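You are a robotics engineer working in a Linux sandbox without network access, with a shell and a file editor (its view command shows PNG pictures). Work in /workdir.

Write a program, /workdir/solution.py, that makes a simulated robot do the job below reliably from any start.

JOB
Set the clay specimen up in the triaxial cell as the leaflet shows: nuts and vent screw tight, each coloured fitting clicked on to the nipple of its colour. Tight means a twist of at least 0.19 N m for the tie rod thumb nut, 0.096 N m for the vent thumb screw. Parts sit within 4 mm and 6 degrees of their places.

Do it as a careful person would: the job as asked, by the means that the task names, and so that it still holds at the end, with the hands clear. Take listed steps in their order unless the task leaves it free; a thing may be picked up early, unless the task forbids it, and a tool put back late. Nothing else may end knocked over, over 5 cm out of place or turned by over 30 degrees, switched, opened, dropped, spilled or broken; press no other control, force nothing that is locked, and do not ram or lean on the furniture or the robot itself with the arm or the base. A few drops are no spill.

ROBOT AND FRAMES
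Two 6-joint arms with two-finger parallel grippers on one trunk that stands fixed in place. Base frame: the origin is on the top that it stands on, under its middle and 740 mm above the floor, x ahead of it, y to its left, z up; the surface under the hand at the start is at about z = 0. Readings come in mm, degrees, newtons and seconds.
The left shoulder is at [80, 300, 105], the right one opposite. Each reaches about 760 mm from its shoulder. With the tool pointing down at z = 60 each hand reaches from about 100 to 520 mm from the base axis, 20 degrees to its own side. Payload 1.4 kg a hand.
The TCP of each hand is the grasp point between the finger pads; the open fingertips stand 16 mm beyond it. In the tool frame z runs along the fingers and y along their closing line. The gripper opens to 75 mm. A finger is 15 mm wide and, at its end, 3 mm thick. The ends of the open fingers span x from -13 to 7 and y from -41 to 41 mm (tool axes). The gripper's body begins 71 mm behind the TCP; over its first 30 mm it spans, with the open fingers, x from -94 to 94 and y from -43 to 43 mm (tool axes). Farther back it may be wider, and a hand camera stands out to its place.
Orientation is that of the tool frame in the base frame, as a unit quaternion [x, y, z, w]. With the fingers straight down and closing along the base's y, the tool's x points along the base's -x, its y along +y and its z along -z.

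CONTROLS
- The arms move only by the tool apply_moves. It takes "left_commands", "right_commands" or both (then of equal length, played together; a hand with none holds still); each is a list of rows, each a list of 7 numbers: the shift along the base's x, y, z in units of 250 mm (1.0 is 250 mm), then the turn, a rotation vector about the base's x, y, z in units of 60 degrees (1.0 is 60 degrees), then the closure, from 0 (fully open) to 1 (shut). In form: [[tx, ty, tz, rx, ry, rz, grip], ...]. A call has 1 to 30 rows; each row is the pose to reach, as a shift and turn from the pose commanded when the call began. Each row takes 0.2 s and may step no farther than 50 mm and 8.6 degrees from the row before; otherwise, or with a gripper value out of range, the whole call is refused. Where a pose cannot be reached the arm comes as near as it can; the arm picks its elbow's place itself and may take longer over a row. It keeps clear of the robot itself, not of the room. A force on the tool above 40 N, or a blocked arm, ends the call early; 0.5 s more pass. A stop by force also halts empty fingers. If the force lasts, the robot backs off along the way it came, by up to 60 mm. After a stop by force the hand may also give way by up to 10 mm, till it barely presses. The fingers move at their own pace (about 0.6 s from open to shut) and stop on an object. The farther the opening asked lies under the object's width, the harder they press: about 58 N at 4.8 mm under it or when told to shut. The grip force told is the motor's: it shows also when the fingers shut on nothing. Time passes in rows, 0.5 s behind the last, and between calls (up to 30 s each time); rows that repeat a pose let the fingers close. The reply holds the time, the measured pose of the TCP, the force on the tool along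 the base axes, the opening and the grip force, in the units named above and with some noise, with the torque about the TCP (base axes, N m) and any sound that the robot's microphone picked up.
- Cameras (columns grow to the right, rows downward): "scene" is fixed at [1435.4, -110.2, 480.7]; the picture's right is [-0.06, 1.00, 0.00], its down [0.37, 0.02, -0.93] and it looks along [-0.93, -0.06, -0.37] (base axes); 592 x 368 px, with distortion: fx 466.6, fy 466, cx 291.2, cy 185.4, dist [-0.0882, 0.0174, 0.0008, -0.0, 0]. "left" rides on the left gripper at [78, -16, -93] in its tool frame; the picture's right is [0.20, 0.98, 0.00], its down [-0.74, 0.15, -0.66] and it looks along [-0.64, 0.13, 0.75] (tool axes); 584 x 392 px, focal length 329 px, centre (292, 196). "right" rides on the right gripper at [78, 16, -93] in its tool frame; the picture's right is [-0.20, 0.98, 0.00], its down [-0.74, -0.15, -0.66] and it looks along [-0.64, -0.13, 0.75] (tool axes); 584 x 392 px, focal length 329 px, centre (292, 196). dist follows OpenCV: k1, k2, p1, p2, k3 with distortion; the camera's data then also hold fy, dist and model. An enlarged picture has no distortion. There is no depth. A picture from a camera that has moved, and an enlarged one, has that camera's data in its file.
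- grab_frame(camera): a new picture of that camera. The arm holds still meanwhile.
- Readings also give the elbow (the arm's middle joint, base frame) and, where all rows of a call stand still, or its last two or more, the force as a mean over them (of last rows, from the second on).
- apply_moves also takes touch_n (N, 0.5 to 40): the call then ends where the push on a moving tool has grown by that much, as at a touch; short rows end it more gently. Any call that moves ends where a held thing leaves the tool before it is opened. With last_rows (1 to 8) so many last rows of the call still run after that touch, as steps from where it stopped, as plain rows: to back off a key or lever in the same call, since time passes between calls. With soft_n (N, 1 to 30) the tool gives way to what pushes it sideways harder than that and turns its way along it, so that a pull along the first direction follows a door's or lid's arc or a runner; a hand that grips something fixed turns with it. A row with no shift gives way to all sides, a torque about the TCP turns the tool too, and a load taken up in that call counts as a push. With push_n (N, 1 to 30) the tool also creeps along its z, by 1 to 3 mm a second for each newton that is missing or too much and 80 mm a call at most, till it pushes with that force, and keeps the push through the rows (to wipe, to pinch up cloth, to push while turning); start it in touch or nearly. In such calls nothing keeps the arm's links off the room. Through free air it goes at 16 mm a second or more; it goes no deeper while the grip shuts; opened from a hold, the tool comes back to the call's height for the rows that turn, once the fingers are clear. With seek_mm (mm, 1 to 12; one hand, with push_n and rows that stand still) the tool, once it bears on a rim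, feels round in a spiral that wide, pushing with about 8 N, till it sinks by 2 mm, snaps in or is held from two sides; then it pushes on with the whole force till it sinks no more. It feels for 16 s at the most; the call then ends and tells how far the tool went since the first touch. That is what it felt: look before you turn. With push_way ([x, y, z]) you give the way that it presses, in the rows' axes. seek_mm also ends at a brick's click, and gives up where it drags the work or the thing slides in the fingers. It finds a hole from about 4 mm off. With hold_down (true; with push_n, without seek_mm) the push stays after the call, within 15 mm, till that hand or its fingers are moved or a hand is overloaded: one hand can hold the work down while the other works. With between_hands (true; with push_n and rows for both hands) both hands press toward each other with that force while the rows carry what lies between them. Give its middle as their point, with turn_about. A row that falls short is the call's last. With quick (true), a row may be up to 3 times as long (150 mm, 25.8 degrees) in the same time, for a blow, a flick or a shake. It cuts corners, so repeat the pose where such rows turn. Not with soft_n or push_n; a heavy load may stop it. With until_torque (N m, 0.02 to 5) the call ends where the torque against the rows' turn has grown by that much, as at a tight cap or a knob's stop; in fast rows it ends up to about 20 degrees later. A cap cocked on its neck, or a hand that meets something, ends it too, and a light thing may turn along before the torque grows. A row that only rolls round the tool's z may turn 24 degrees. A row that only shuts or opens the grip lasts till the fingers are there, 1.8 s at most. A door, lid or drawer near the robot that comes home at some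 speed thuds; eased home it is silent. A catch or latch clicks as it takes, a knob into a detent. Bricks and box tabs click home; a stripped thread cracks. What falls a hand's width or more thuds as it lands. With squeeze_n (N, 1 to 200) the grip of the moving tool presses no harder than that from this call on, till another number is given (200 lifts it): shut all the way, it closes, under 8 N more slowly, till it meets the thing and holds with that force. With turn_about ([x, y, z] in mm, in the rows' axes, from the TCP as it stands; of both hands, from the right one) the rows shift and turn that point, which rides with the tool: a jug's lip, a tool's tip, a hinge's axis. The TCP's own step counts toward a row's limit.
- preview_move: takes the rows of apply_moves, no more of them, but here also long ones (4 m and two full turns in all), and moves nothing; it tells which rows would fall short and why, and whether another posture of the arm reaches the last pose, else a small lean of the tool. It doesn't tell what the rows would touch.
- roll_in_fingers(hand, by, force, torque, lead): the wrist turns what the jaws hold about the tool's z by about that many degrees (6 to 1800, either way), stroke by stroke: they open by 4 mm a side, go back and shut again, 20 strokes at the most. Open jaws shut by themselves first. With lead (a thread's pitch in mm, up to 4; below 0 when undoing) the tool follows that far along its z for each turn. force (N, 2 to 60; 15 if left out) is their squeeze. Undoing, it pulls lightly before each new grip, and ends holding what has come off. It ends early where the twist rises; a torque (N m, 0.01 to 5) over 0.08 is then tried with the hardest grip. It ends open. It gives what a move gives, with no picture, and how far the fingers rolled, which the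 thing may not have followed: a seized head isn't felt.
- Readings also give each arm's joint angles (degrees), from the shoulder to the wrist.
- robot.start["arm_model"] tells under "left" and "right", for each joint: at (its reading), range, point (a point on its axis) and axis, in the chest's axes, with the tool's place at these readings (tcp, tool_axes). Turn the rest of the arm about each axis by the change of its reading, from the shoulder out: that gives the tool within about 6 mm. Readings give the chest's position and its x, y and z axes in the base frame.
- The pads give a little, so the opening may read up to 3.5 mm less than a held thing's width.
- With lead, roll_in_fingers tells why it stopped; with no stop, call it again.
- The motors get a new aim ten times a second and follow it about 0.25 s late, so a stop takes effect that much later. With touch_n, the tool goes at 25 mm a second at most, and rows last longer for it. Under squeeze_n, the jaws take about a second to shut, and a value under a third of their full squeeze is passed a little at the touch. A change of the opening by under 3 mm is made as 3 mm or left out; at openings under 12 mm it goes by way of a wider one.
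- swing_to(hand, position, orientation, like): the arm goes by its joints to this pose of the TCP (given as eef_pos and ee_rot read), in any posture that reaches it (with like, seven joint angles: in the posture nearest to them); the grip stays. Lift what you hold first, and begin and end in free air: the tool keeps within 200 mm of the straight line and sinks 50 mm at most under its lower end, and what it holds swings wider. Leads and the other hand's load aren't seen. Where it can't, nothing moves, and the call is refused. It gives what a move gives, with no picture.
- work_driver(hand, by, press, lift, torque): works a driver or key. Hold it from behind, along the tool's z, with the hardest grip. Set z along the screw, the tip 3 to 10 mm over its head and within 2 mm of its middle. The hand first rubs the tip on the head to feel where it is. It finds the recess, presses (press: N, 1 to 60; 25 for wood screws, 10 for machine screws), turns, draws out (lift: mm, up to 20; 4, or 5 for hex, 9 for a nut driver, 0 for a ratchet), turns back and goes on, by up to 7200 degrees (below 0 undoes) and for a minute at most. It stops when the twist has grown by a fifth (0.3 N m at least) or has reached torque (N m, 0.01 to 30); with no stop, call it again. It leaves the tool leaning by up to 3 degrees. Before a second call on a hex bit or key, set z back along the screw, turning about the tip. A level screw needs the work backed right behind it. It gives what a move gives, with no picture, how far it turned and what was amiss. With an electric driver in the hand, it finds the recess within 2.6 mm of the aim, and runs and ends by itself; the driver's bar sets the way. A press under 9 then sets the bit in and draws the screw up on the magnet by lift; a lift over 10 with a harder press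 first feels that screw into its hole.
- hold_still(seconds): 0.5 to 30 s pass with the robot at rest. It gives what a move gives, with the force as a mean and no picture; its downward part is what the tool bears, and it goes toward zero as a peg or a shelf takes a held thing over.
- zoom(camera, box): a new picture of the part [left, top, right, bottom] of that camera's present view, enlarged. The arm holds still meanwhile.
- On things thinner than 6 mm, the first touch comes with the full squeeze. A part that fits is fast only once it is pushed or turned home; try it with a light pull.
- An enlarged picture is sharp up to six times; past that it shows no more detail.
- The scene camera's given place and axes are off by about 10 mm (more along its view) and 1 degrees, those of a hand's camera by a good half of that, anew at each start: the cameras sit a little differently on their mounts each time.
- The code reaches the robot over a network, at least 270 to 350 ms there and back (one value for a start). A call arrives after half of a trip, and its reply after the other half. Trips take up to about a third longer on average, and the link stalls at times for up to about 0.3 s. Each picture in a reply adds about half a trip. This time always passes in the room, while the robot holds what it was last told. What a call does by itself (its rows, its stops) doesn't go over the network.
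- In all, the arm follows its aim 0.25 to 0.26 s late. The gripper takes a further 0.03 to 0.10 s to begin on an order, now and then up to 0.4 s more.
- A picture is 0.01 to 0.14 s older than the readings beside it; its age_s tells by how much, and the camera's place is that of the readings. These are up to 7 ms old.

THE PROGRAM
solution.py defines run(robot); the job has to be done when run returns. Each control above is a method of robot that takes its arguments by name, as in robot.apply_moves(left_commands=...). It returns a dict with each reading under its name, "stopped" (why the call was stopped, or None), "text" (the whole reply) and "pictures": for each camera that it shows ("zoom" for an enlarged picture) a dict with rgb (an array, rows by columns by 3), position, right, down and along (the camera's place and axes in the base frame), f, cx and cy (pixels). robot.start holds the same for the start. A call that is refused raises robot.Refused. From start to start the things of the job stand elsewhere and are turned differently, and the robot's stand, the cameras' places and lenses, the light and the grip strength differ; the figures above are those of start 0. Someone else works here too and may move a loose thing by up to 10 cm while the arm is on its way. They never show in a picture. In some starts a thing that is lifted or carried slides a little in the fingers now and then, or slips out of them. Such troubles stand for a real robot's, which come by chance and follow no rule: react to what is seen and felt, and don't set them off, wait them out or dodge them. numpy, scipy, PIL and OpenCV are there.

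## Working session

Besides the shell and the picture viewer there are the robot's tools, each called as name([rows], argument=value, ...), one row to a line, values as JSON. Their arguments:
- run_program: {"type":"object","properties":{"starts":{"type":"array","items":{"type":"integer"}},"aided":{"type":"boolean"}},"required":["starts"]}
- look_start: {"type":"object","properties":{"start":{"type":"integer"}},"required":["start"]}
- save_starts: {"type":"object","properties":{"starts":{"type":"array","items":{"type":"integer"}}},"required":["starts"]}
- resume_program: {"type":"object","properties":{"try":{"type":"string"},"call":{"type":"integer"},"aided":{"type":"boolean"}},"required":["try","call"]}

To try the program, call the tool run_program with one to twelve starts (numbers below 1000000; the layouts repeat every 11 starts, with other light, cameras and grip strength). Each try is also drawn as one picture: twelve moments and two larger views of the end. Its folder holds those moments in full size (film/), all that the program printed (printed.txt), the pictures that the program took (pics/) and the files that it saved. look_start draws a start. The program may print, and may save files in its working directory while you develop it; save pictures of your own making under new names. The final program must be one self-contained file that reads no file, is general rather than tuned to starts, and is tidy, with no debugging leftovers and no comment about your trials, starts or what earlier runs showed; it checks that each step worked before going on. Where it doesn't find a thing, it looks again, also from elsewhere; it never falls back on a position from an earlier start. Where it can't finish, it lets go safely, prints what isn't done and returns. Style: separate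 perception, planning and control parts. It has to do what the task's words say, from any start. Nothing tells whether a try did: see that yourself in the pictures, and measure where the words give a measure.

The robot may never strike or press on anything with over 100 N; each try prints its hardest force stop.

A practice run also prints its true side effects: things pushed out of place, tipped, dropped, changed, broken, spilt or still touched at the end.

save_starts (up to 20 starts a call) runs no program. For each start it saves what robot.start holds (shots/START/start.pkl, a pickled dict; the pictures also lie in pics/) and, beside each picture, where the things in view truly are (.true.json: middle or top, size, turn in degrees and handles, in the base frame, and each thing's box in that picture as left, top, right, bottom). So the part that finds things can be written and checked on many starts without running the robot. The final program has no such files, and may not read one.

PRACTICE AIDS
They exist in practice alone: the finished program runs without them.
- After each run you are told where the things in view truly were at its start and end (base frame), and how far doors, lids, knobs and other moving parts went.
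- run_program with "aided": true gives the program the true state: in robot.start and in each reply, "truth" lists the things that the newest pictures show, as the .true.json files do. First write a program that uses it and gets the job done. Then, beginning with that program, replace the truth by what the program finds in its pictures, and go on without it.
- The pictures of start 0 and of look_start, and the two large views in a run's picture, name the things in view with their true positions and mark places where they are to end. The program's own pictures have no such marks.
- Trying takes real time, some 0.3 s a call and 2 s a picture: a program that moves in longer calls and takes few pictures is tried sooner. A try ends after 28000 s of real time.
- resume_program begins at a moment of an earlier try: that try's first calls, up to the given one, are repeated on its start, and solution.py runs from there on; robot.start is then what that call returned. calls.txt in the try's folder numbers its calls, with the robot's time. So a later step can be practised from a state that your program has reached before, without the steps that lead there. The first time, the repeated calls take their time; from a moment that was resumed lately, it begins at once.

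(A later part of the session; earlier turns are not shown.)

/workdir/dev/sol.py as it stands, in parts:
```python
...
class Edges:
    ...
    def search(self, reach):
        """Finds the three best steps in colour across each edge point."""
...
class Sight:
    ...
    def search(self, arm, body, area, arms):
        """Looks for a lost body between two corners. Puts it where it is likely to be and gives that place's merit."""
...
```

View /workdir/v/a.png

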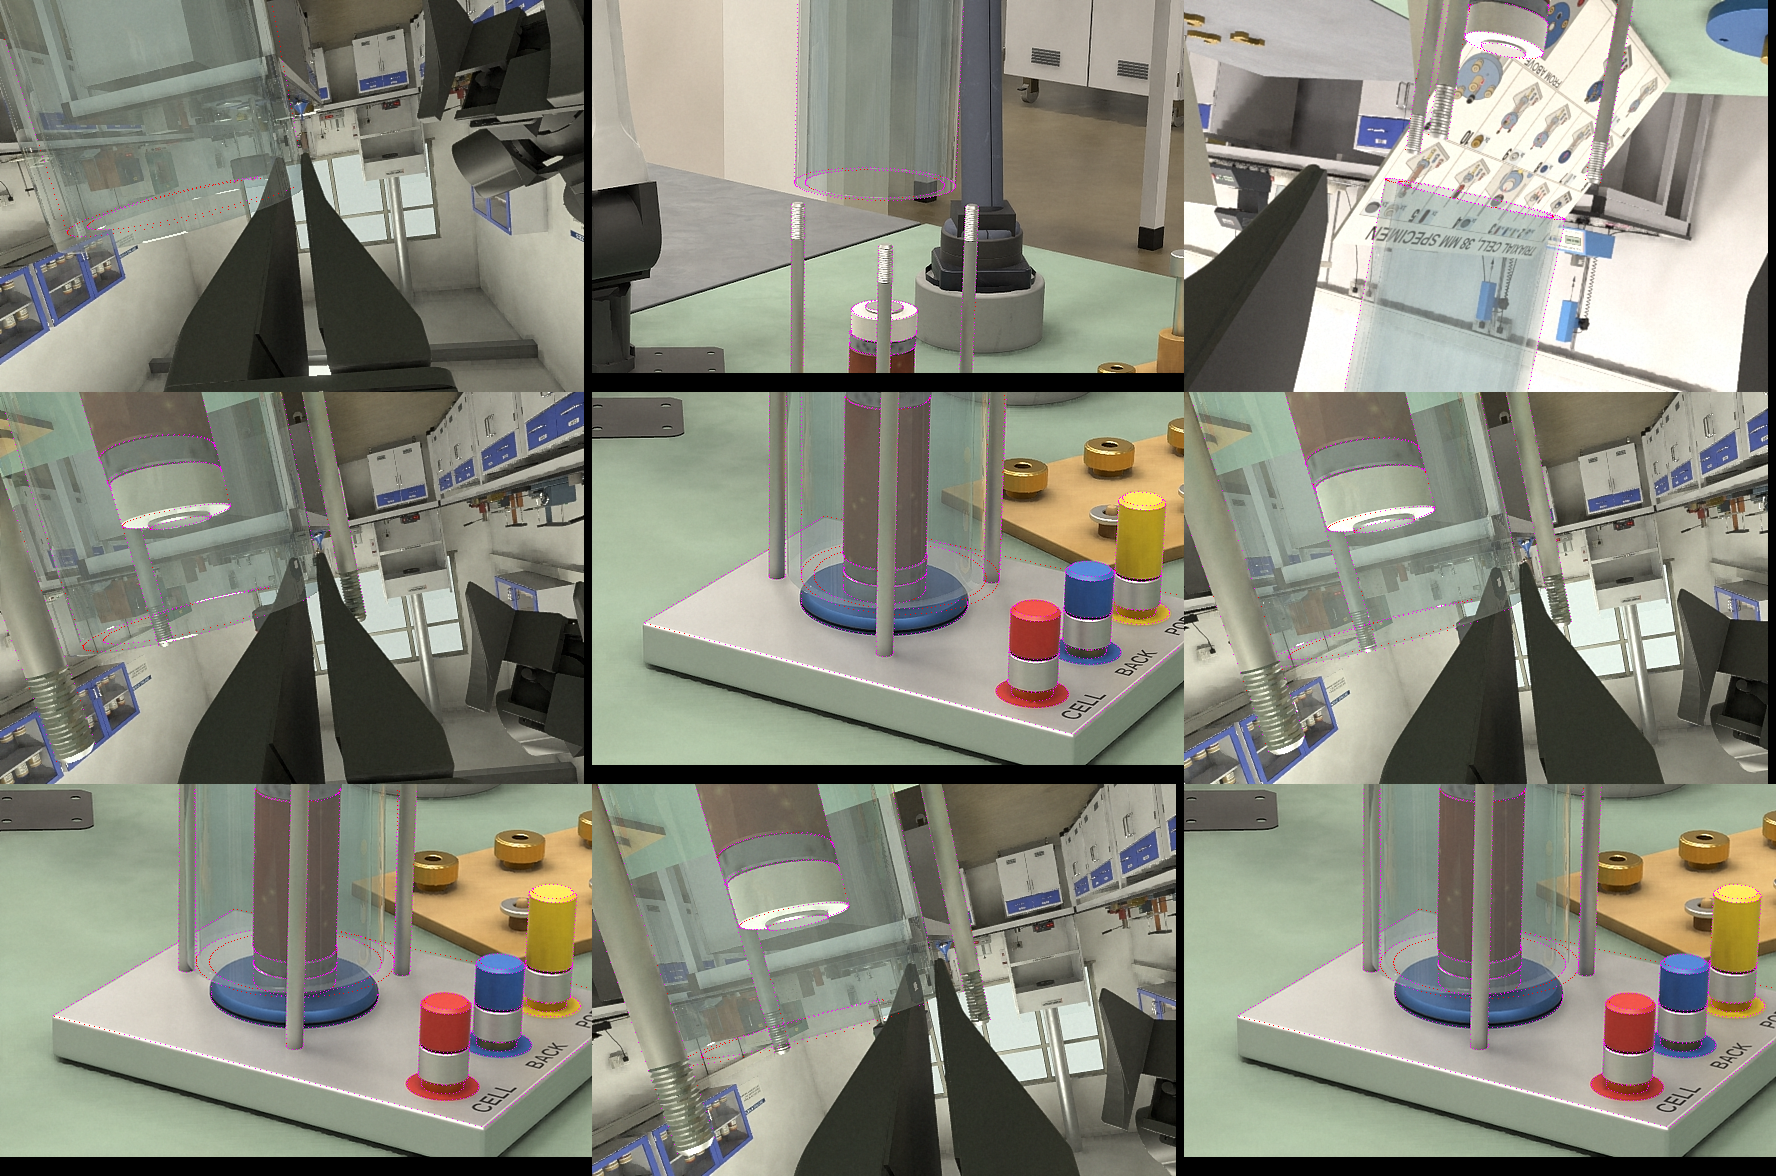

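```bash
cd /workdir; python3 - <<'E'
import glob,re
for d in sorted(glob.glob('logs/0[678]*_start*'))[-75:]:
    try: t=open(d+'/log.txt').read()
    except: continue
    m=re.search(r'## set_chamber\(\) try0.*?(?=\n## |\Z)',t,re.S)
    if not m: continue
    s=m[0]; o=[]
    az=re.search(r'close_on chamber (az\S+ t\d+)',s)
    for l in s.split('\n'):
        g=re.search(r'look#\d+ c\d+ (\w+) \[([\d.]+)\].*grasp\[(.*?)\]',l)
        if g: o.append(g[2]+'['+' '.join(g[3].split())+']')
        if 'FEEL' in l: o.append(l.split()[1][0]+'FEEL')
        if '!!!' in l: o.append('!!!')
        g=re.search(r'press 6 miss\[(.*?)\]',l)
        if g: o.append('seat['+' '.join(g[1].split())+']')
    print(d[5:].replace('start',''),az and az[1],'E' if 'place_hand' in s else '-',' '.join(o)[:150])
E
```

```text
068_374 az48 t59 E 0.8[-1.5 -0.5 2.7] 0.92[-1.8 0.5 -0.3] seat[0.9 0.5 -0.4]
068_375 az66 t59 E 0.91[-0.7 -0. 1.1] 0.79[-2.5 -1.4 -0.3] seat[-0.7 -0.2 0.5]
068_376 az48 t59 E 0.92[1. 0.5 0.4] 0.93[-3.8 -0.6 0.3] seat[-1.3 -0.8 -1.8]
068_377 az36 t51 E 0.98[-1.1 -0.3 0.1] 0.86[2.2 -1.8 0.4] seat[1.9 -0.2 -0.5]
068_378 az66 t51 E 0.98[-0.8 0.7 0.5] 0.93[2.8 0.2 0.8] seat[0.5 -0. -1.1]
068_379 az48 t59 E 0.91[2.7 0.9 1.] 0.85[-1.7 -3.1 0.8] seat[1.4 0.4 1.]
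068_380 az54 t59 E 0.95[1.4 0.6 1.5] 0.91[-6.8 -3.7 0.4] seat[-1. 1.8 0.2]
068_381 az54 t59 E 0.88[-1.8 -0.2 -1.] 0.88[-2.1 1.7 4.9] seat[1.9 -1.3 1.5]
068_382 az60 t59 - !!!
068_383 az54 t55 E 0.9[-0.4 -0.5 0.1] 0.84[-1. -1.5 -0.6] seat[-0.8 0.3 0.5]
068_384 az60 t59 E 0.76[8.3 3.7 2.9] 0.85[-10. -8.4 0.7] seat[0.9 -0.8 0.2]
072_1001 az48 t59 - !!!
072_1002 az66 t59 E 0.95[1. 0.3 0.8] 0.92[-1. 0.7 -0.2] seat[1.1 -0.1 1.6]
072_1003 az48 t59 - !!!
072_1004 az36 t51 - !!!
072_1005 az66 t59 - !!!
072_1007 az54 t59 E 0.97[0.9 1.4 1.7] 0.92[-5.1 -2.1 -0.5] seat[-0.4 2.6 1.]
072_1008 az54 t59 - !!!
076_391 az54 t59 E 0.89[1.2 0.2 -0.2] 0.8[3.6 1.2 2.9] TFEEL seat[1.6 3.7 1.4]
076_392 az54 t59 E 0.96[-1.5 2.3 0.4] 0.91[-1.1 0.1 -0.4] seat[0.3 -1.6 0.3]
076_393 az48 t59 E 0.92[3.9 1.4 -0.7] 0.89[0.4 0.7 0.3] seat[0.4 -0.7 -0.9]
076_395 az60 t59 E 0.93[5.1 -1.2 2.5] 0.75[-1.4 0.2 0.6] FFEEL 0.91[1. 0.9 -1.6] seat[0.9 -1.6 -1.]
076_399 az36 t51 - !!!
076_400 az72 t59 E 0.91[6.6 0.5 1.9] 0.72[-1.5 0.1 1.2] FFEEL 0.93[-3.1 -3.9 0.1] seat[0.3 0.9 -0.]
076_401 az42 t55 - !!!
077_401 az36 t60 E 0.94[2.3 -2.1 1.5] 0.87[-1.5 -0.7 1.5] FFEEL 0.93[-0.8 -1.4 -1.2] seat[1.2 -0.5 0.1]
080_402 az54 t59 E 0.93[-0.1 0.7 0.8] 0.92[-1.8 -1.7 -0.6] seat[-1.7 1.8 -1.6]
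080_403 az54 t59 E 0.88[-2.5 -1.7 0.8] 0.83[-4.4 -0.5 1.4] seat[1. -1.1 0.4]
080_404 az60 t59 E 0.98[4.2 0.5 2.2] 0.67[-0.8 -1.2 -0.9] TFEEL seat[0. 1.6 0.8]
080_405 az54 t55 E 0.9[-2.1 0.5 1.8] 0.92[-0.8 -1.2 -0.6] seat[0.6 -0.1 1.3]
080_406 az60 t59 E 0.87[2. -0.1 -1.5] 0.72[6.3 0.8 4.4] FFEEL 0.78[2. -0.7 -0.1] FFEEL 0.76[3.8 0.2 0.7] FFEEL 0.74[13.6 6.1 2.8] FFEEL !!!
080_407 az48 t59 E 0.89[-1.8 1.2 0.7] 0.92[0.5 0.1 -0.2] seat[-0.1 -0.4 0.1]
080_408 az66 t59 E 0.92[4.1 -0.3 1.3] 0.92[-7. -2.9 0.4] seat[0.2 0.4 0.1]
080_409 az48 t59 E 0.95[0.5 -1.1 0.1] 0.8[-0.7 -1.2 0.2] seat[0.8 -0.2 -0.3]
080_410 az48 t51 E 0.87[-0.6 0.5 0.2] 0.83[0.7 0.6 0.1] seat[2.2 0.9 -1.]
080_411 az72 t59 E 0.92[4.1 -0.3 2.] 0.88[-5.1 -2.6 -0.] seat[0. 0.2 -1.3]
080_412 az42 t55 E 0.97[-1.8 2.7 1.4] 0.91[-1.1 -0.6 -0.3] seat[0. 0.4 -0.4]
```

```bash
cd /workdir; sed -n 1,60p src/b_parts.py; sed -n 139,157p src/b_parts.py; cat src/h_arm.py
```

```text
# =====================================================================================
# The parts. Each has its origin at the middle of its foot and z along its axis.
# =====================================================================================
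PLATE_TOP, SPIGOT_TOP, PEDESTAL_TOP, ROD_TOP = 22.0, 29.0, 38.0, 198.0
RODS = [58.0 * heading(a * DEG)[:2] for a in (90, 210, 330)]
NIPPLES = {'yellow': (52.0, -102.0), 'blue': (0.0, -102.0), 'red': (-52.0, -102.0)}
NIPPLE_FOOT, NIPPLE_TOP = 26.5, 39.5
VENT_HOLE = (0.0, -33.0)
HEAD_THICK, BOSS_TOP = 13.0, 35.0
CHAMBER_HEIGHT = 142.0
HEAD_TOP = PLATE_TOP + CHAMBER_HEIGHT + HEAD_THICK
NUT_SEAT = HEAD_TOP + 3
RAM_FOOT, BOSS_MOUTH = PEDESTAL_TOP + 108, HEAD_TOP - HEAD_THICK + BOSS_TOP
FITTING_HEIGHT = {'yellow': 50.0, 'blue': 34.0, 'red': 34.0}
FLAT_TOP = {'base': PLATE_TOP, 'tray': 8.0, 'rest': 8.0, 'head': HEAD_THICK}

# What the base and the two boards carry, and where.
CARRIED = {
    'base': [('rods', (0, 0, 0))],
    'rest': [('disc', (-70, 0, 16)), ('disc', (0, 0, 16)), ('pad', (70, 0, 16))],
    'tray': [*(('nut', (x, 0, 8)) for x in (-60, 0, 60)), *(('washer', (x, -70, 17.3)) for x in (-60, 0, 60)),
             ('ram', (120, 0, 8)), ('vent screw', (120, -70, 12.5))],
}

# Logarithms of red over green, blue over green and brightness, each less that of the table.
COLOURS = {
    'table': (0, 0, 0), 'glass': (-0.03, 0.06, -0.25), 'grey': (0.12, 0.09, 0.05), 'white': (0.14, 0.05, 0.35),
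    'steel': (0.12, 0.03, -0.1), 'dark': (0.11, 0.08, -0.85), 'wood': (0.3, -0.26, 0.03), 'brass': (0.28, -0.46, -0.48),
    'clay': (0.6, -0.18, -0.88), 'red': (1.05, -0.02, -0.7), 'blue': (-0.3, 0.52, -0.5),
    'yellow': (0.24, -1.08, -0.35), 'paper': (0.14, 0.04, 0.14),
}


def base_shape():
    """The cell's base, with its origin under the pedestal and the nipples towards -y."""
    shape = Shape().box((-79.7, -135.0, 0), (79.7, 79.7, PLATE_TOP))
    shape.drum(38.2, PLATE_TOP, SPIGOT_TOP - 2, rims=(True, False))
    shape.drum(18.8, SPIGOT_TOP, PEDESTAL_TOP - 0.3)
    for colour, at in NIPPLES.items():
        shape.rim(15.1, PLATE_TOP, at).drum(8.9, PLATE_TOP, NIPPLE_FOOT - 0.2, at)
        shape.drum(3.8, NIPPLE_FOOT, NIPPLE_TOP - 1.2, at, rims=(False, True))
        shape.paint(colour, ring(12.5, PLATE_TOP + 0.5, at, 6))
    shape.paint('grey', grid((-70, 70), (-70, 0, 70), PLATE_TOP + 0.5))
    return shape.paint('grey', grid((-26, 26), (-125, -70), PLATE_TOP + 0.5)).paint('blue', ring(32, SPIGOT_TOP))


def rods_shape():
    shape = Shape()
    for at in RODS:
        shape.drum(3.85, PLATE_TOP, ROD_TOP - 0.3, at, rims=(True, False))
    return shape


def head_shape():
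    shape = Shape(turns=True).drum(69.8, 0.2, HEAD_THICK - 0.2).drum(14.9, HEAD_THICK, BOSS_TOP - 0.3)
    shape.rim(6.1, BOSS_TOP).rim(3.1, HEAD_THICK, VENT_HOLE)
    for at in RODS:
        shape.rim(4.45, HEAD_THICK, at)
class Hold(NamedTuple):
    """How a kind of part is gripped."""
    low: float        # height of the pads' lower corners over the part's foot
    width: float      # what lies between the pads
    opening: float
    squeeze: float    # newtons
    weight: float     # kilograms
    tilts: tuple      # of the tool from straight down, in degrees, the best first
    lift: float = 23.0
    off: float = 0.0  # from the part's axis to the grip, along the closing line
    at: tuple = (0.0, 0.0, 0.0)  # where that axis is
    depth: float = 0.0           # by which the part is in or on its holder at first
    waist: float = 0.0           # where along its axis it is gripped when it has tipped over


FULL_SQUEEZE = 200.0
HOLDS = {
    **{colour: Hold(height - 24, 20.8, 40, FULL_SQUEEZE, 0.03, (20, 24, 28, 32, 36, 40, 44, 48), waist=height - 10)
       for colour, height in FITTING_HEIGHT.items()},


# =====================================================================================
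# Control: one arm
# =====================================================================================
class Stopped(Trouble):
    """The robot ended a move early."""


class Arm:
    """Moves one arm to true poses and keeps the frames of its links and hand up to date.

    The joints are springs, so a force is made by aiming past the wanted posture.
    """
    PLAY = np.array([0.13, 0.05, 0.05, 0.05, 0.05, 0.05])
    STIFFNESS = np.array([80.0, 80, 80, 10, 10, 10]) * DEG
    FRICTION = np.array([0.15, 0.4, 0.15, 0.25, 0.25, 0.15])
    RELUCTANCE = np.array([1.0, 2.0, 1.3, 0.35, 0.35, 0.2])

    def __init__(self, robot, side):
        self.robot, self.side = robot, side
        self.model = ArmModel(side)
        self.hand = Frame(Pose())
        self.camera, self.grasp = Frame(camera_mount(side), self.hand), Frame(Pose(), self.hand)
        self.fingers = [Body('finger', FINGERS[sign], Pose(), self.hand) for sign in FINGERS]
        self.palm = Body('palm', PALMS[side], Pose(), self.hand)
        self.links = [Body('link', shape, Pose()) for shape in LINKS]
        self.load, self.width, self.weight = None, 0.0, 0.0
        self.origin, self.first_grasp = None, None
        self.push, self.bias, self.slack = np.zeros(6), np.zeros(6), np.zeros(6)
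        self.closure, self.joints, self.heard = 0.0, None, ''
        self.note(robot.start)
        self.aim, self.wanted, self.in_step = self.joints, self.posture, False

    def note(self, reply):
        """Takes in the readings of a reply."""
        def value(name):
            return np.array(reply[f'{self.side}_{name}'], float)

        self.read = Pose(Rotation.from_quat(value('ee_rot')).as_matrix(), value('eef_pos'))
        joints = np.delete(value('joint angles'), 2)
        rough = tool_pose(self.side, joints)
        slopes = tool_slopes(self.side, joints) / ArmModel.UNITS[:, None]
        miss = np.r_[self.read.pos - rough.pos, turn_of(self.read.rot @ rough.rot.T) / DEG]
        joints += np.linalg.solve(slopes.T @ slopes + np.eye(6), slopes.T @ miss)
        if self.joints is not None:
            self.slack = np.clip(self.slack + (joints - self.joints) / self.PLAY, -1, 1)
        self.joints, self.text = joints, reply.get('text', '')
        self.heard += ''.join(line for line in self.text.splitlines() if line.startswith('heard'))
        self.torque, self.opening = value('ft_torque'), float(value('gripper_width'))
        for finger, sign in zip(self.fingers, FINGERS):
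            finger.local = Pose(None, (0, sign * self.opening / 2, 0))
        self.locate()

    def locate(self):
        self.factors = self.model.factors(self.joints, self.slack, self.weight, self.push)
        self.posture = self.model.true_joints(self.joints, self.factors)
        self.hand.local, points, _ = self.model.chain(self.posture)
        for link, start, end in zip(self.links, points[1:], points[2:]):
            link.local = Pose(rot_of(turn_between(UP, end - start)), start)

    def forget(self):
        """Drops the last picture's correction of the hand's frame."""
        self.model.trim = Pose()
        self.locate()

    def believe(self):
        """Keeps the correction that a fit made to the hand's frame, for the moves nearby."""
        self.model.trim = Pose()
        self.model.trim = self.model.chain(self.posture)[0].inverse() @ self.pose

    @property
    def pose(self):
        return self.hand.local

    @property
    def held(self):
        """The load's pose in the tool's frame."""
        return self.grasp.local @ self.load.local

    @property
    def point(self):
        """The load's foot, or else the pads' lower corner, in the tool's frame."""
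        return self.held(HOLDS[self.load.name].at) if self.load else CORNER

    def call(self, control, **arguments):
        try:
            reply = control(**arguments)
        except self.robot.Refused as refusal:
            raise Trouble(f'the robot refused a move ({refusal})') from refusal
        self.note(reply)
        return reply

    def play(self, aims, closures=None, **options):
        """Plays joint aims as rows."""
        closures = [self.closure] * len(aims) if closures is None else closures
        for first in range(0, len(aims), 30):
            start, rows = tool_pose(self.side, self.aim), []
            for joints, self.closure in zip(aims[first:first + 30], closures[first:]):
                pose = tool_pose(self.side, joints)
                rows.append([*((pose.pos - start.pos) / 250), *(turn_of(pose.rot @ start.rot.T) / (60 * DEG)),
                             self.closure])
            reply = self.call(self.robot.apply_moves, **{self.side + '_commands': rows}, **options)
            self.aim = joints
            stopped = reply.get('stopped') or 'out of reach' in self.text and 'a pose was out of reach'
            if stopped:
                self.aim, self.wanted, self.in_step = self.joints, self.posture, False
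                self.push, self.bias = np.zeros(6), np.zeros(6)
                self.pause(1.0)
                raise Stopped(stopped)
            self.feel_load()

    def pause(self, seconds):
        self.call(self.robot.hold_still, seconds=seconds)
        self.feel_load()

    def feel_load(self):
        """A load that has slipped out has to be looked for, beginning on the table under the hand."""
        if self.load and self.opening < self.width - min(3, self.width / 2):
            body = self.part_with(None)
            body.place(upright(body.middle * (1, 1, 0), body.pose.yaw))
            body.lost = True
            raise Trouble(f'the {body.name} slipped out of the fingers')

    def paced(self, aims, pace):
        """Rows about `pace` millimetres apart that lead from the present aim through the given ones."""
        way = [self.aim]
        for joints in aims:
            way += list(np.linspace(way[-1], joints, 2 + int(np.abs(joints - way[-1]).max() / 1.5))[1:])
        poses = [tool_pose(self.side, joints) for joints in way]
        marks = np.cumsum([0] + [max(distance, 5.5 * angle) + 1e-9 for distance, angle in map(apart, poses, poses[1:])])
        places = np.linspace(0, marks[-1], 2 + int(marks[-1] / pace))[1:]
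        return list(np.transpose([np.interp(places, marks, column) for column in np.transpose(way)]))

    def resync(self):
        """After a stop the robot's aim is unknown; a swing in free air sets it anew."""
        if not self.in_step:
            pose = tool_pose(self.side, self.joints)
            self.aim, self.in_step = self.joints, True
            self.call(self.robot.swing_to, hand=self.side, position=pose.pos.tolist(),
                      orientation=Rotation.from_matrix(pose.rot).as_quat().tolist(),
                      like=np.insert(self.joints, 2, 0).tolist())

    def aim_for(self, posture):
        """The aim at which the arm stands in a true posture, bearing its load and its push."""
        middle = self.held(self.load.shape.middle) if self.load else CORNER
        burden = levers(self.side, posture, middle)[:, 2] * 9.81 * self.weight
        return self.model.reading(posture, self.weight, self.push) + (burden + self.push) / self.STIFFNESS + self.bias

    def posture_for(self, pose):
        """The true posture for a pose. Where that is too far off, the tool leans outward a little."""
        posture = self.model.solve(self.model.leaned(pose, self.point, -4, 12))
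        if self.model.room(posture) <= -4:
            raise Trouble(f'the {self.side} arm does not reach that far')
        return posture

    def postures(self, poses):
        return [self.posture_for(pose) for pose in poses]

    def follow(self, postures, pace, hold=0):
        """Goes through true postures, ending a little past the last to make up for friction."""
        self.bias, self.push, self.wanted = np.zeros(6), np.zeros(6), postures[-1]
        aims = [self.aim_for(posture) for posture in postures]
        self.bias = self.FRICTION * np.clip(aims[-1] - (aims[-2] if len(aims) > 1 else self.aim), -1, 1)
        rows = self.paced(aims[:-1] + [aims[-1] + self.bias], pace)
        self.play(rows + rows[-1:] * hold)

    def line(self, pose, pace=12.0, hold=0):
        """Moves the tool in a straight line."""
        distance, angle = apart(self.pose, pose)
        shares = np.linspace(0, 1, 2 + int(max(distance, 5 * angle) / 10))[1:]
        self.follow(self.postures([between(self.pose, pose, share) for share in shares]), pace, hold)

    def steer(self, pose, height=0.4, lever=(8, 8, 3), point=None):
        """One step to a pose, leaning against the error that friction left in the last step.

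        An error in height counts `height` times, and a turn by its `lever` in millimetres.
        """
        if norm(self.miss(pose)) > 45:
            raise Trouble(f'the {self.side} hand is not where it should be')
        point = self.point if point is None else point
        wanted, weights = self.model.chain(self.wanted)[0], np.r_[1, 1, height, lever]
        miss = weights * np.r_[wanted(point) - self.pose(point), turn_of(wanted.rot @ self.pose.rot.T)]
        slopes = weights[:, None] * tool_slopes(self.side, self.posture, point)
        step = np.linalg.solve(slopes.T @ slopes + np.diag(self.RELUCTANCE ** 2), slopes.T @ miss)
        self.bias, self.wanted = np.clip(self.bias + 0.6 * step, -2, 2), self.posture_for(pose)
        self.play(self.paced([self.aim_for(self.wanted)], 10))

    def miss(self, pose):
        return pose(self.point) - self.pose(self.point)

    def settle(self, pose, within=0.8, tries=5, **weights):
        """Steers to a pose a few millimetres off and tells how far from it the arm stays."""
        for _ in range(tries):
            if norm(self.miss(pose) * (1, 1, 0.6)) < within:
                break
            self.steer(pose, **weights)
        return norm(self.miss(pose))

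    def pressing(self, pose, force):
        """The aim at which the tool, if it is held up in this pose, presses down with this force."""
        self.wanted = self.posture_for(pose)
        self.push = -force * levers(self.side, self.wanted, self.point)[:, 2]
        return self.aim_for(self.wanted)

    def press(self, pose, force, hold=1):
        self.bias = np.zeros(6)
        rows = self.paced([self.pressing(pose, force)], 12)
        self.play(rows + rows[-1:] * hold)

    def grip(self, opening, squeeze=FULL_SQUEEZE, hold=3):
        self.closure = closure_for(opening)
        self.play([self.aim] * hold, squeeze_n=squeeze)

    def take(self, body, point):
        """Notes that the fingers have shut on a body at this point."""
        self.origin = Bed(body.pose) if body.tipped else Seat(body.pose)
        self.origin.attach(body.parent)
        closing = self.pose.rot[:, 1]
        upward = body.pose.axis if abs(body.pose.axis @ closing) < 0.7 else UP
        forward = unit(np.cross(closing, upward))
        self.grasp.place(Pose(np.c_[forward, np.cross(upward, forward), upward], point))
        body.attach(self.grasp)
        seen = self.grasp.local
        squared = rot_of(turn_between(seen.rot[:, 1], (0, 1, 0))) @ seen.rot
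        self.grasp.local = self.first_grasp = Pose(squared, seen.pos * (1, 0, 1))
        self.load, self.width, self.weight = body, self.opening, HOLDS[body.name].weight

    def part_with(self, parent):
        """Notes that the load now rests on a body, or on the table."""
        body, self.load, self.weight = self.load, None, 0.0
        body.attach(parent)
        return body


def closure_for(opening):
    return float(np.clip(1 - opening / FULL_OPENING, 0, 1))
```

```bash
cd /workdir; sed -n 1,330p src/g_tasks.py
```

```text
# =====================================================================================
# Planning: grips, places and viewpoints (azimuths and tilts in degrees)
# =====================================================================================
CORNER = np.array([6.2, 0.0, 15.4])  # of the pads, in the tool's frame: the lowest point of a tilted hand
PAD_MIDDLE = np.array([0.0, 0.0, 10.0])
AZIMUTHS = np.arange(-180, 180, 6.0)
STROKE = 114.0  # the widest turn of a screw in one grip
GATE = 210.0    # the hand's way in between two rods, in the base's frame


def tool_at(point, azimuth, tilt):
    """The tool's pose with the pads' corner at a point."""
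    return Pose(aim(azimuth, tilt), point) @ Pose(None, -CORNER)


def ahead(tool):
    """The level direction in which the fingers point."""
    return unit(np.cross(tool.rot[:, 1], UP))


def raised(tool, back, up):
    return tool.shifted(UP * up - back * ahead(tool))


def best_spots(spots, merit, count):
    """The spots of the most merit that lie well apart."""
    for _ in range(count):
        spot = spots[merit.argmax()]
        merit = np.where(np.linalg.norm(spots - spot, axis=1) < 50, -np.inf, merit)
        yield spot


class Grip(NamedTuple):
    """One way of gripping a body. `side` says where on a rim, or which way the hand rolls about a lying part."""
    body: Body
    azimuth: float
    tilt: float
    side: int = 0

    @property
    def askew(self):
        """The angle by which a lying part is turned as the fingers shut on it."""
        lies = self.body.tipped and self.body.pose.lean < 150 * DEG
        return wrap(self.azimuth - bearing(self.body.pose.axis) / DEG, 180) * lies

    @property
    def width(self):
        return HOLDS[self.body.name].width

    @property
    def opening(self):
        hold = HOLDS[self.body.name]
        return min(self.width + hold.opening - hold.width + 0.55 * abs(self.askew), FULL_OPENING)

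    @property
    def point(self):
        hold = HOLDS[self.body.name]
        if self.body.tipped:
            waist = self.body.pose(hold.waist * UP)
            return waist + max(self.body.footprint[2] + 10 - waist[2], 0) * UP
        low = hold.low if self.body.at_home else max(hold.low, 0.2)  # only on its holder is there room under a part
        return self.body.pose(hold.at) + low * UP + self.side * hold.off * heading((self.azimuth + 90) * DEG)

    @property
    def squared(self):
        """The body's pose between the shut fingers."""
        return self.body.pose.turned(self.askew * DEG * UP, self.point)

    @property
    def held(self):
        return self.tool().inverse() @ self.squared

    def tool(self, share=0.0):
        """The tool's pose at the grip, or this share of the way out to where it looks from.

        A glass rim is looked at from higher up, as it is taken for a line of the room when it is seen edge on.
        """
        shape = self.body.shape
        if self.body.tipped:
            roll = self.side * (self.point[2] - self.body.footprint[2] - 6.5) / (self.opening / 2 + 3)
            rot = rot_of(roll * heading(self.azimuth * DEG)) @ aim(self.azimuth, self.tilt)
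            return Pose(rot, self.point + 45 * share * UP) @ Pose(None, -PAD_MIDDLE)
        clear = max(32 if shape.opaque else 58, shape.bounds[1][2] - HOLDS[self.body.name].low + 16)
        return raised(tool_at(self.point, self.azimuth, self.tilt), 15 * share, clear * share)


class EndGrip(Grip):
    """A grip on the two ends of a short part that lies along something. `side` moves it off the part's axis."""
    askew = 0.0

    @property
    def width(self):
        return self.body.shape.bounds[1][2]

    @property
    def point(self):
        middle = self.body.middle + 5 * self.side * heading(self.azimuth * DEG)
        return middle + max(self.body.footprint[2] + 10 - middle[2], 0) * UP

    def tool(self, share=0.0):
        return Pose(aim(self.azimuth, self.tilt), self.point + 45 * share * UP) @ Pose(None, -PAD_MIDDLE)


class RimGrip(Grip):
    """A grip on the rim of a tube that lies on its side, with the angles in the tube's own frame."""
    askew = 0.0

    @property
    def standing(self):
        return Grip(Body(self.body.name, self.body.shape, Pose()), self.azimuth, self.tilt, self.side)

    @property
    def point(self):
        return self.body.pose(self.standing.point)

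    def tool(self, share=0.0):
        return self.body.pose @ self.standing.tool() @ Pose(None, -42 * share * UP)


class Seat(Frame):
    """Where a part's foot is to go.

    `way` lists points (back, up) of its way in. A `keyed` part has to be turned as the seat is.
    `gate` is the direction from the seat's x axis in which the hand has to come in between the rods.
    """

    def __init__(self, local, parent=None, way=((0, 0), (0, 30)), keyed=False, gate=None):
        super().__init__(local, parent)
        self.way, self.keyed, self.gate = way, keyed, gate

    def azimuths(self, held):
        if self.keyed:
            return [(self.pose.yaw + bearing(held.inverse().rot[:, 1])) / DEG - 90]
        return AZIMUTHS if self.gate is None else [self.pose.yaw / DEG + self.gate]

    def tool(self, held, azimuth, back=0.0, up=0.0):
        """The tool's pose that has the part upright on its way to the seat."""
        choices, hand = self.azimuths(held), held.inverse()
        azimuth = choices[0] if len(choices) == 1 else azimuth
        return raised(upright(self.pose.pos, (azimuth + 90) * DEG - bearing(hand.rot[:, 1])) @ hand, back, up)

    def landing(self, pose):
        """Where a part comes to rest that is let go in this pose."""
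        return upright((*pose.pos[:2], self.pose.pos[2]), pose.yaw)


class Bed(Seat):
    """Where a part is to be laid on its side, rolled so that the hand is above it."""

    def __init__(self, local):
        super().__init__(local, keyed=True)

    def tool(self, held, azimuth, back=0.0, up=0.0):
        hand = held.inverse()
        return (self.pose @ Pose(rot_z(bearing(-self.pose.rot[2]) - bearing(hand.axis))) @ hand).shifted(up * UP)

    def landing(self, pose):
        return self.pose


class BadHold(Trouble):
    """The load has to be put down and gripped anew."""


class Planner:
    """Chooses how the arms go about a step. It moves nothing."""

    def __init__(self, bodies, arms):
        self.bodies, self.arms = bodies, arms
        self.table, self.parked = None, []

    def named(self, name):
        return next(body for body in self.bodies if body.name == name)

    def other(self, arm):
        return next(other for other in self.arms if other is not arm)

    def mark_table(self):
        """The table reaches at least as far as the arms and the things that stand on it."""
        points = np.vstack([*(body.pose(body.shape.skin) for body in self.bodies if not body.strayed),
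                            *(arm_root(arm.side) * (1, 1, 0) for arm in self.arms)])
        self.table = ConvexHull(points[points[:, 2] < 10, :2]).equations

    def inland(self, points):
        return -(points[..., :2] @ self.table[:, :2].T + self.table[:, 2]).max(axis=-1)

    def clearance(self, points, without):
        return np.min([body.shape.distance(body.pose.inverse()(points)) for body in self.bodies if body not in without],
                      axis=0)

    def space(self, arm, opening, without=(), by_hand=()):
        """The room for the hand alone, as if the other arm had swung away."""
        things = [body for body in self.bodies if body not in without]
        return Space(arm.model, [*things, SHOULDERS[self.other(arm).side]], opening, by_hand=by_hand)

    def surroundings(self, arm, more=(), by_load=()):
        """The room for the arm as it is, with its load."""
        things = [body for body in self.bodies if arm.load not in body.chain()]
        return Space(arm.model, [*things, *more], arm.opening, arm.load and (arm.load.shape, arm.held), (), by_load)

    def route(self, arm, goal, margin, berth):
        """A way to a posture, or None. There the other arm must not be the nearest thing within `berth`."""
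        space = self.surroundings(arm, [self.other(arm).palm, *self.other(arm).links])
        if space.gap(goal, berth) < self.surroundings(arm).gap(goal, berth):
            return None
        return space.route(arm.posture, goal, margin) or space.route(arm.posture, goal, margin / 2)

    def seat_space(self, arm, body, seat):
        without = [body] + (seat.parent.family(self.bodies) if seat.gate is not None else [])
        return self.space(arm, HOLDS[body.name].width + 10, without, [None, seat.parent])

    @staticmethod
    def way_in(space, seat, held):
        """The ease and the azimuth of the best way to a seat. At its free end the load may lean a little."""
        def poses(azimuth):
            yield from (seat.tool(held, azimuth, *point) for point in seat.way[:-1])
            yield space.model.leaned(seat.tool(held, azimuth, *seat.way[-1]), held.pos, 2, 6)

        return max((space.ease(poses(azimuth)), azimuth) for azimuth in seat.azimuths(held))

    def access(self, arm, body, seat):
        """The ease with which the arm brings a part to its seat, wherever the part may be now."""
        standing, space = Body(body.name, body.shape, Pose()), self.seat_space(arm, body, seat)
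        return max(self.way_in(space, seat, Grip(standing, 0, tilt).held)[0] for tilt in HOLDS[body.name].tilts)

    def azimuth(self, arm, seat):
        ease, azimuth = self.way_in(self.seat_space(arm, arm.load, seat), seat, arm.held)
        if ease < 0 and len(seat.azimuths(arm.held)) > 1:
            raise BadHold(f'the {arm.load.name} cannot go to its seat as it is held')
        return azimuth

    @staticmethod
    def possible_grips(body, anyhow):
        """Lists of grips that hold a body alike.

        A part on its side is gripped with the camera on top, so that it is held as if it had stood.
        `anyhow` allows grips that serve only to put a part down elsewhere.
        """
        hold, along, lean = HOLDS[body.name], bearing(body.pose.axis) / DEG, body.pose.lean / DEG
        if not body.tipped:
            return [[Grip(body, azimuth, tilt, side) for azimuth in AZIMUTHS]
                    for tilt in hold.tilts + (25, 10) * anyhow for side in ((1, -1) if hold.off else (0,))]
        if hold.off:
            return [[RimGrip(body, azimuth, tilt, side) for azimuth in AZIMUTHS[::2]]
                    for tilt in (50, 60, 40, 30, 20, 5) for side in (1, -1) if anyhow]
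        if not anyhow:
            return [[Grip(body, along, tilt - lean)] for tilt in (42, 46, 50, 52, 54, 56, 58)]
        if lean > 150:
            return [[Grip(body, azimuth, tilt) for azimuth in AZIMUTHS[::3]] for tilt in (44, 47, 50, -32, -35)]
        tilts, sides = (0, 15, -15, 30, -30, 42), (-1, 0, 1)
        across = [[Grip(body, along + turn + askew, tilt, side) for turn in (0, 180) for askew in {-skew, skew}
                   for side in (sides if skew else (0,))] for skew in (0, 17, 34) for tilt in tilts]
        lengthwise = [EndGrip(body, along + turn, tilt, side) for turn in (90, -90) for tilt in tilts for side in sides]
        return across + [lengthwise] if lengthwise[0].width < 56 else across

    def grips(self, arm, body, anyhow=False):
        """Lists of like grips that the arm can take on a body, with their ease, which is less if the view is barred."""
        hold = HOLDS[body.name]

        def rate(grip):
            ease = space.ease(map(grip.tool, (0, 1))) * (1 - abs(grip.askew) / 80)
            eye, lift = arm.camera.local.pos, hold.lift * UP
            if ease > 0:
                gap = space.sight_gap(grip.tool()(eye) + lift, grip.point + lift, 10)
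                ease *= max(space.sight_gap(grip.tool(1)(eye), grip.point, gap) / 10, 0.15)
            return ease, grip

        for grips in self.possible_grips(body, anyhow):
            space = self.space(arm, grips[0].opening, by_hand=[None, body, body.parent])
            yield sorted((pair for pair in map(rate, grips) if pair[0] > 0), key=lambda pair: -pair[0])

    def grip(self, arm, body, seats, anyhow=False):
        """The ease, the grip and the seat with which a body is best brought to one of the seats."""
        best, spaces = (0.0, None, None), [self.seat_space(arm, body, seat) for seat in seats]
        for rated in self.grips(arm, body, anyhow):
            for rank, (seat, space) in enumerate(zip(seats, spaces)):
                for taking, grip in rated if seat.keyed else rated[:1]:
                    if taking * 0.9 ** rank > best[0]:
                        giving = self.way_in(space, seat, grip.held)[0]
                        ease = min(taking, giving) * (0.9 + 0.1 * max(taking, giving)) * 0.9 ** rank
                        best = max(best, (ease, grip, seat), key=lambda choice: choice[0])
            if best[0] > 0.72:
                break
        return best

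    @staticmethod
    def either_end(body, choose):
        """The plan that `choose` makes. A lying part whose ends are alike gets for its top the end that suits best."""
        plan, start = choose(), body.pose
        if body.tipped and body.name in ENDS_ALIKE and plan[0] < 0.4:
            body.place(start @ Pose(rot_y(np.pi), body.shape.bounds[1][2] * UP))
            other = choose()
            if other[0] > plan[0]:
                return other
            body.place(start)
        return plan

    def parking(self, arm, body, count=6):
        if body.name == 'pad':
            return [Seat(Pose(None, (x, 56, PLATE_TOP)), self.named('base')) for x in (58, -58)]
        return self.free_spots(arm, body, count)

    def off_lanes(self, arm, body, spots):
        """How far a body that stood on each spot would be from the arm's ways to the other things."""
        radius, _, height = body.shape.bounds[1]
        root, base, rest = arm_root(arm.side) * (1, 1, 0), self.named('base').pose, self.named('rest').pose
        pulled = rest.shifted(130 * unit(root - rest.pos))
        goals = [base.pos, base(70 * heading(30 * DEG))]
        if body.name != 'head':
            goals += [*pulled([(90, 0, 0), (-90, 0, 0)]), *rest([(70, 0, 0), (0, 0, 0)]),
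                      *(other.pose.pos for other in map(self.named, ('head', 'specimen', 'chamber'))
                        if other is not body and (other.name != 'chamber' or other in self.parked))]
        lanes = np.vstack([np.linspace(goal, goal + unit(root - goal) * min(150 + 3 * height, norm(root - goal)), 25)
                           for goal in np.multiply(goals, (1, 1, 0))])
        gateway = base(np.outer(np.linspace(0, -260, 20), heading(GATE * DEG)))
        return np.linalg.norm(spots[:, None] - np.vstack([lanes, gateway]), axis=2).min(axis=1) - radius

    def free_spots(self, arm, body, count):
        """Free places on the table, the one that is least in the arm's way first."""
        spots, radius = grid(np.arange(150, 750, 15), np.arange(-500, 400, 15), 0), body.shape.bounds[1][0]
        reach = np.linalg.norm(spots - arm_root(arm.side) * (1, 1, 0), axis=1)
        merit = (np.minimum(self.clearance(spots + 4 * UP, [body]) - radius, 50) * 2
                 + np.minimum(self.off_lanes(arm, body, spots), 80) * 2
                 - np.abs(reach - 490) / 4 - np.linalg.norm(spots - body.pose.pos, axis=1) / 30)
        merit[self.inland(spots) < radius - 10] = -np.inf
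        return [Seat(upright(spot)) for spot in best_spots(spots, merit, count)]

    def clear_spots(self, arm, body, choose):
```

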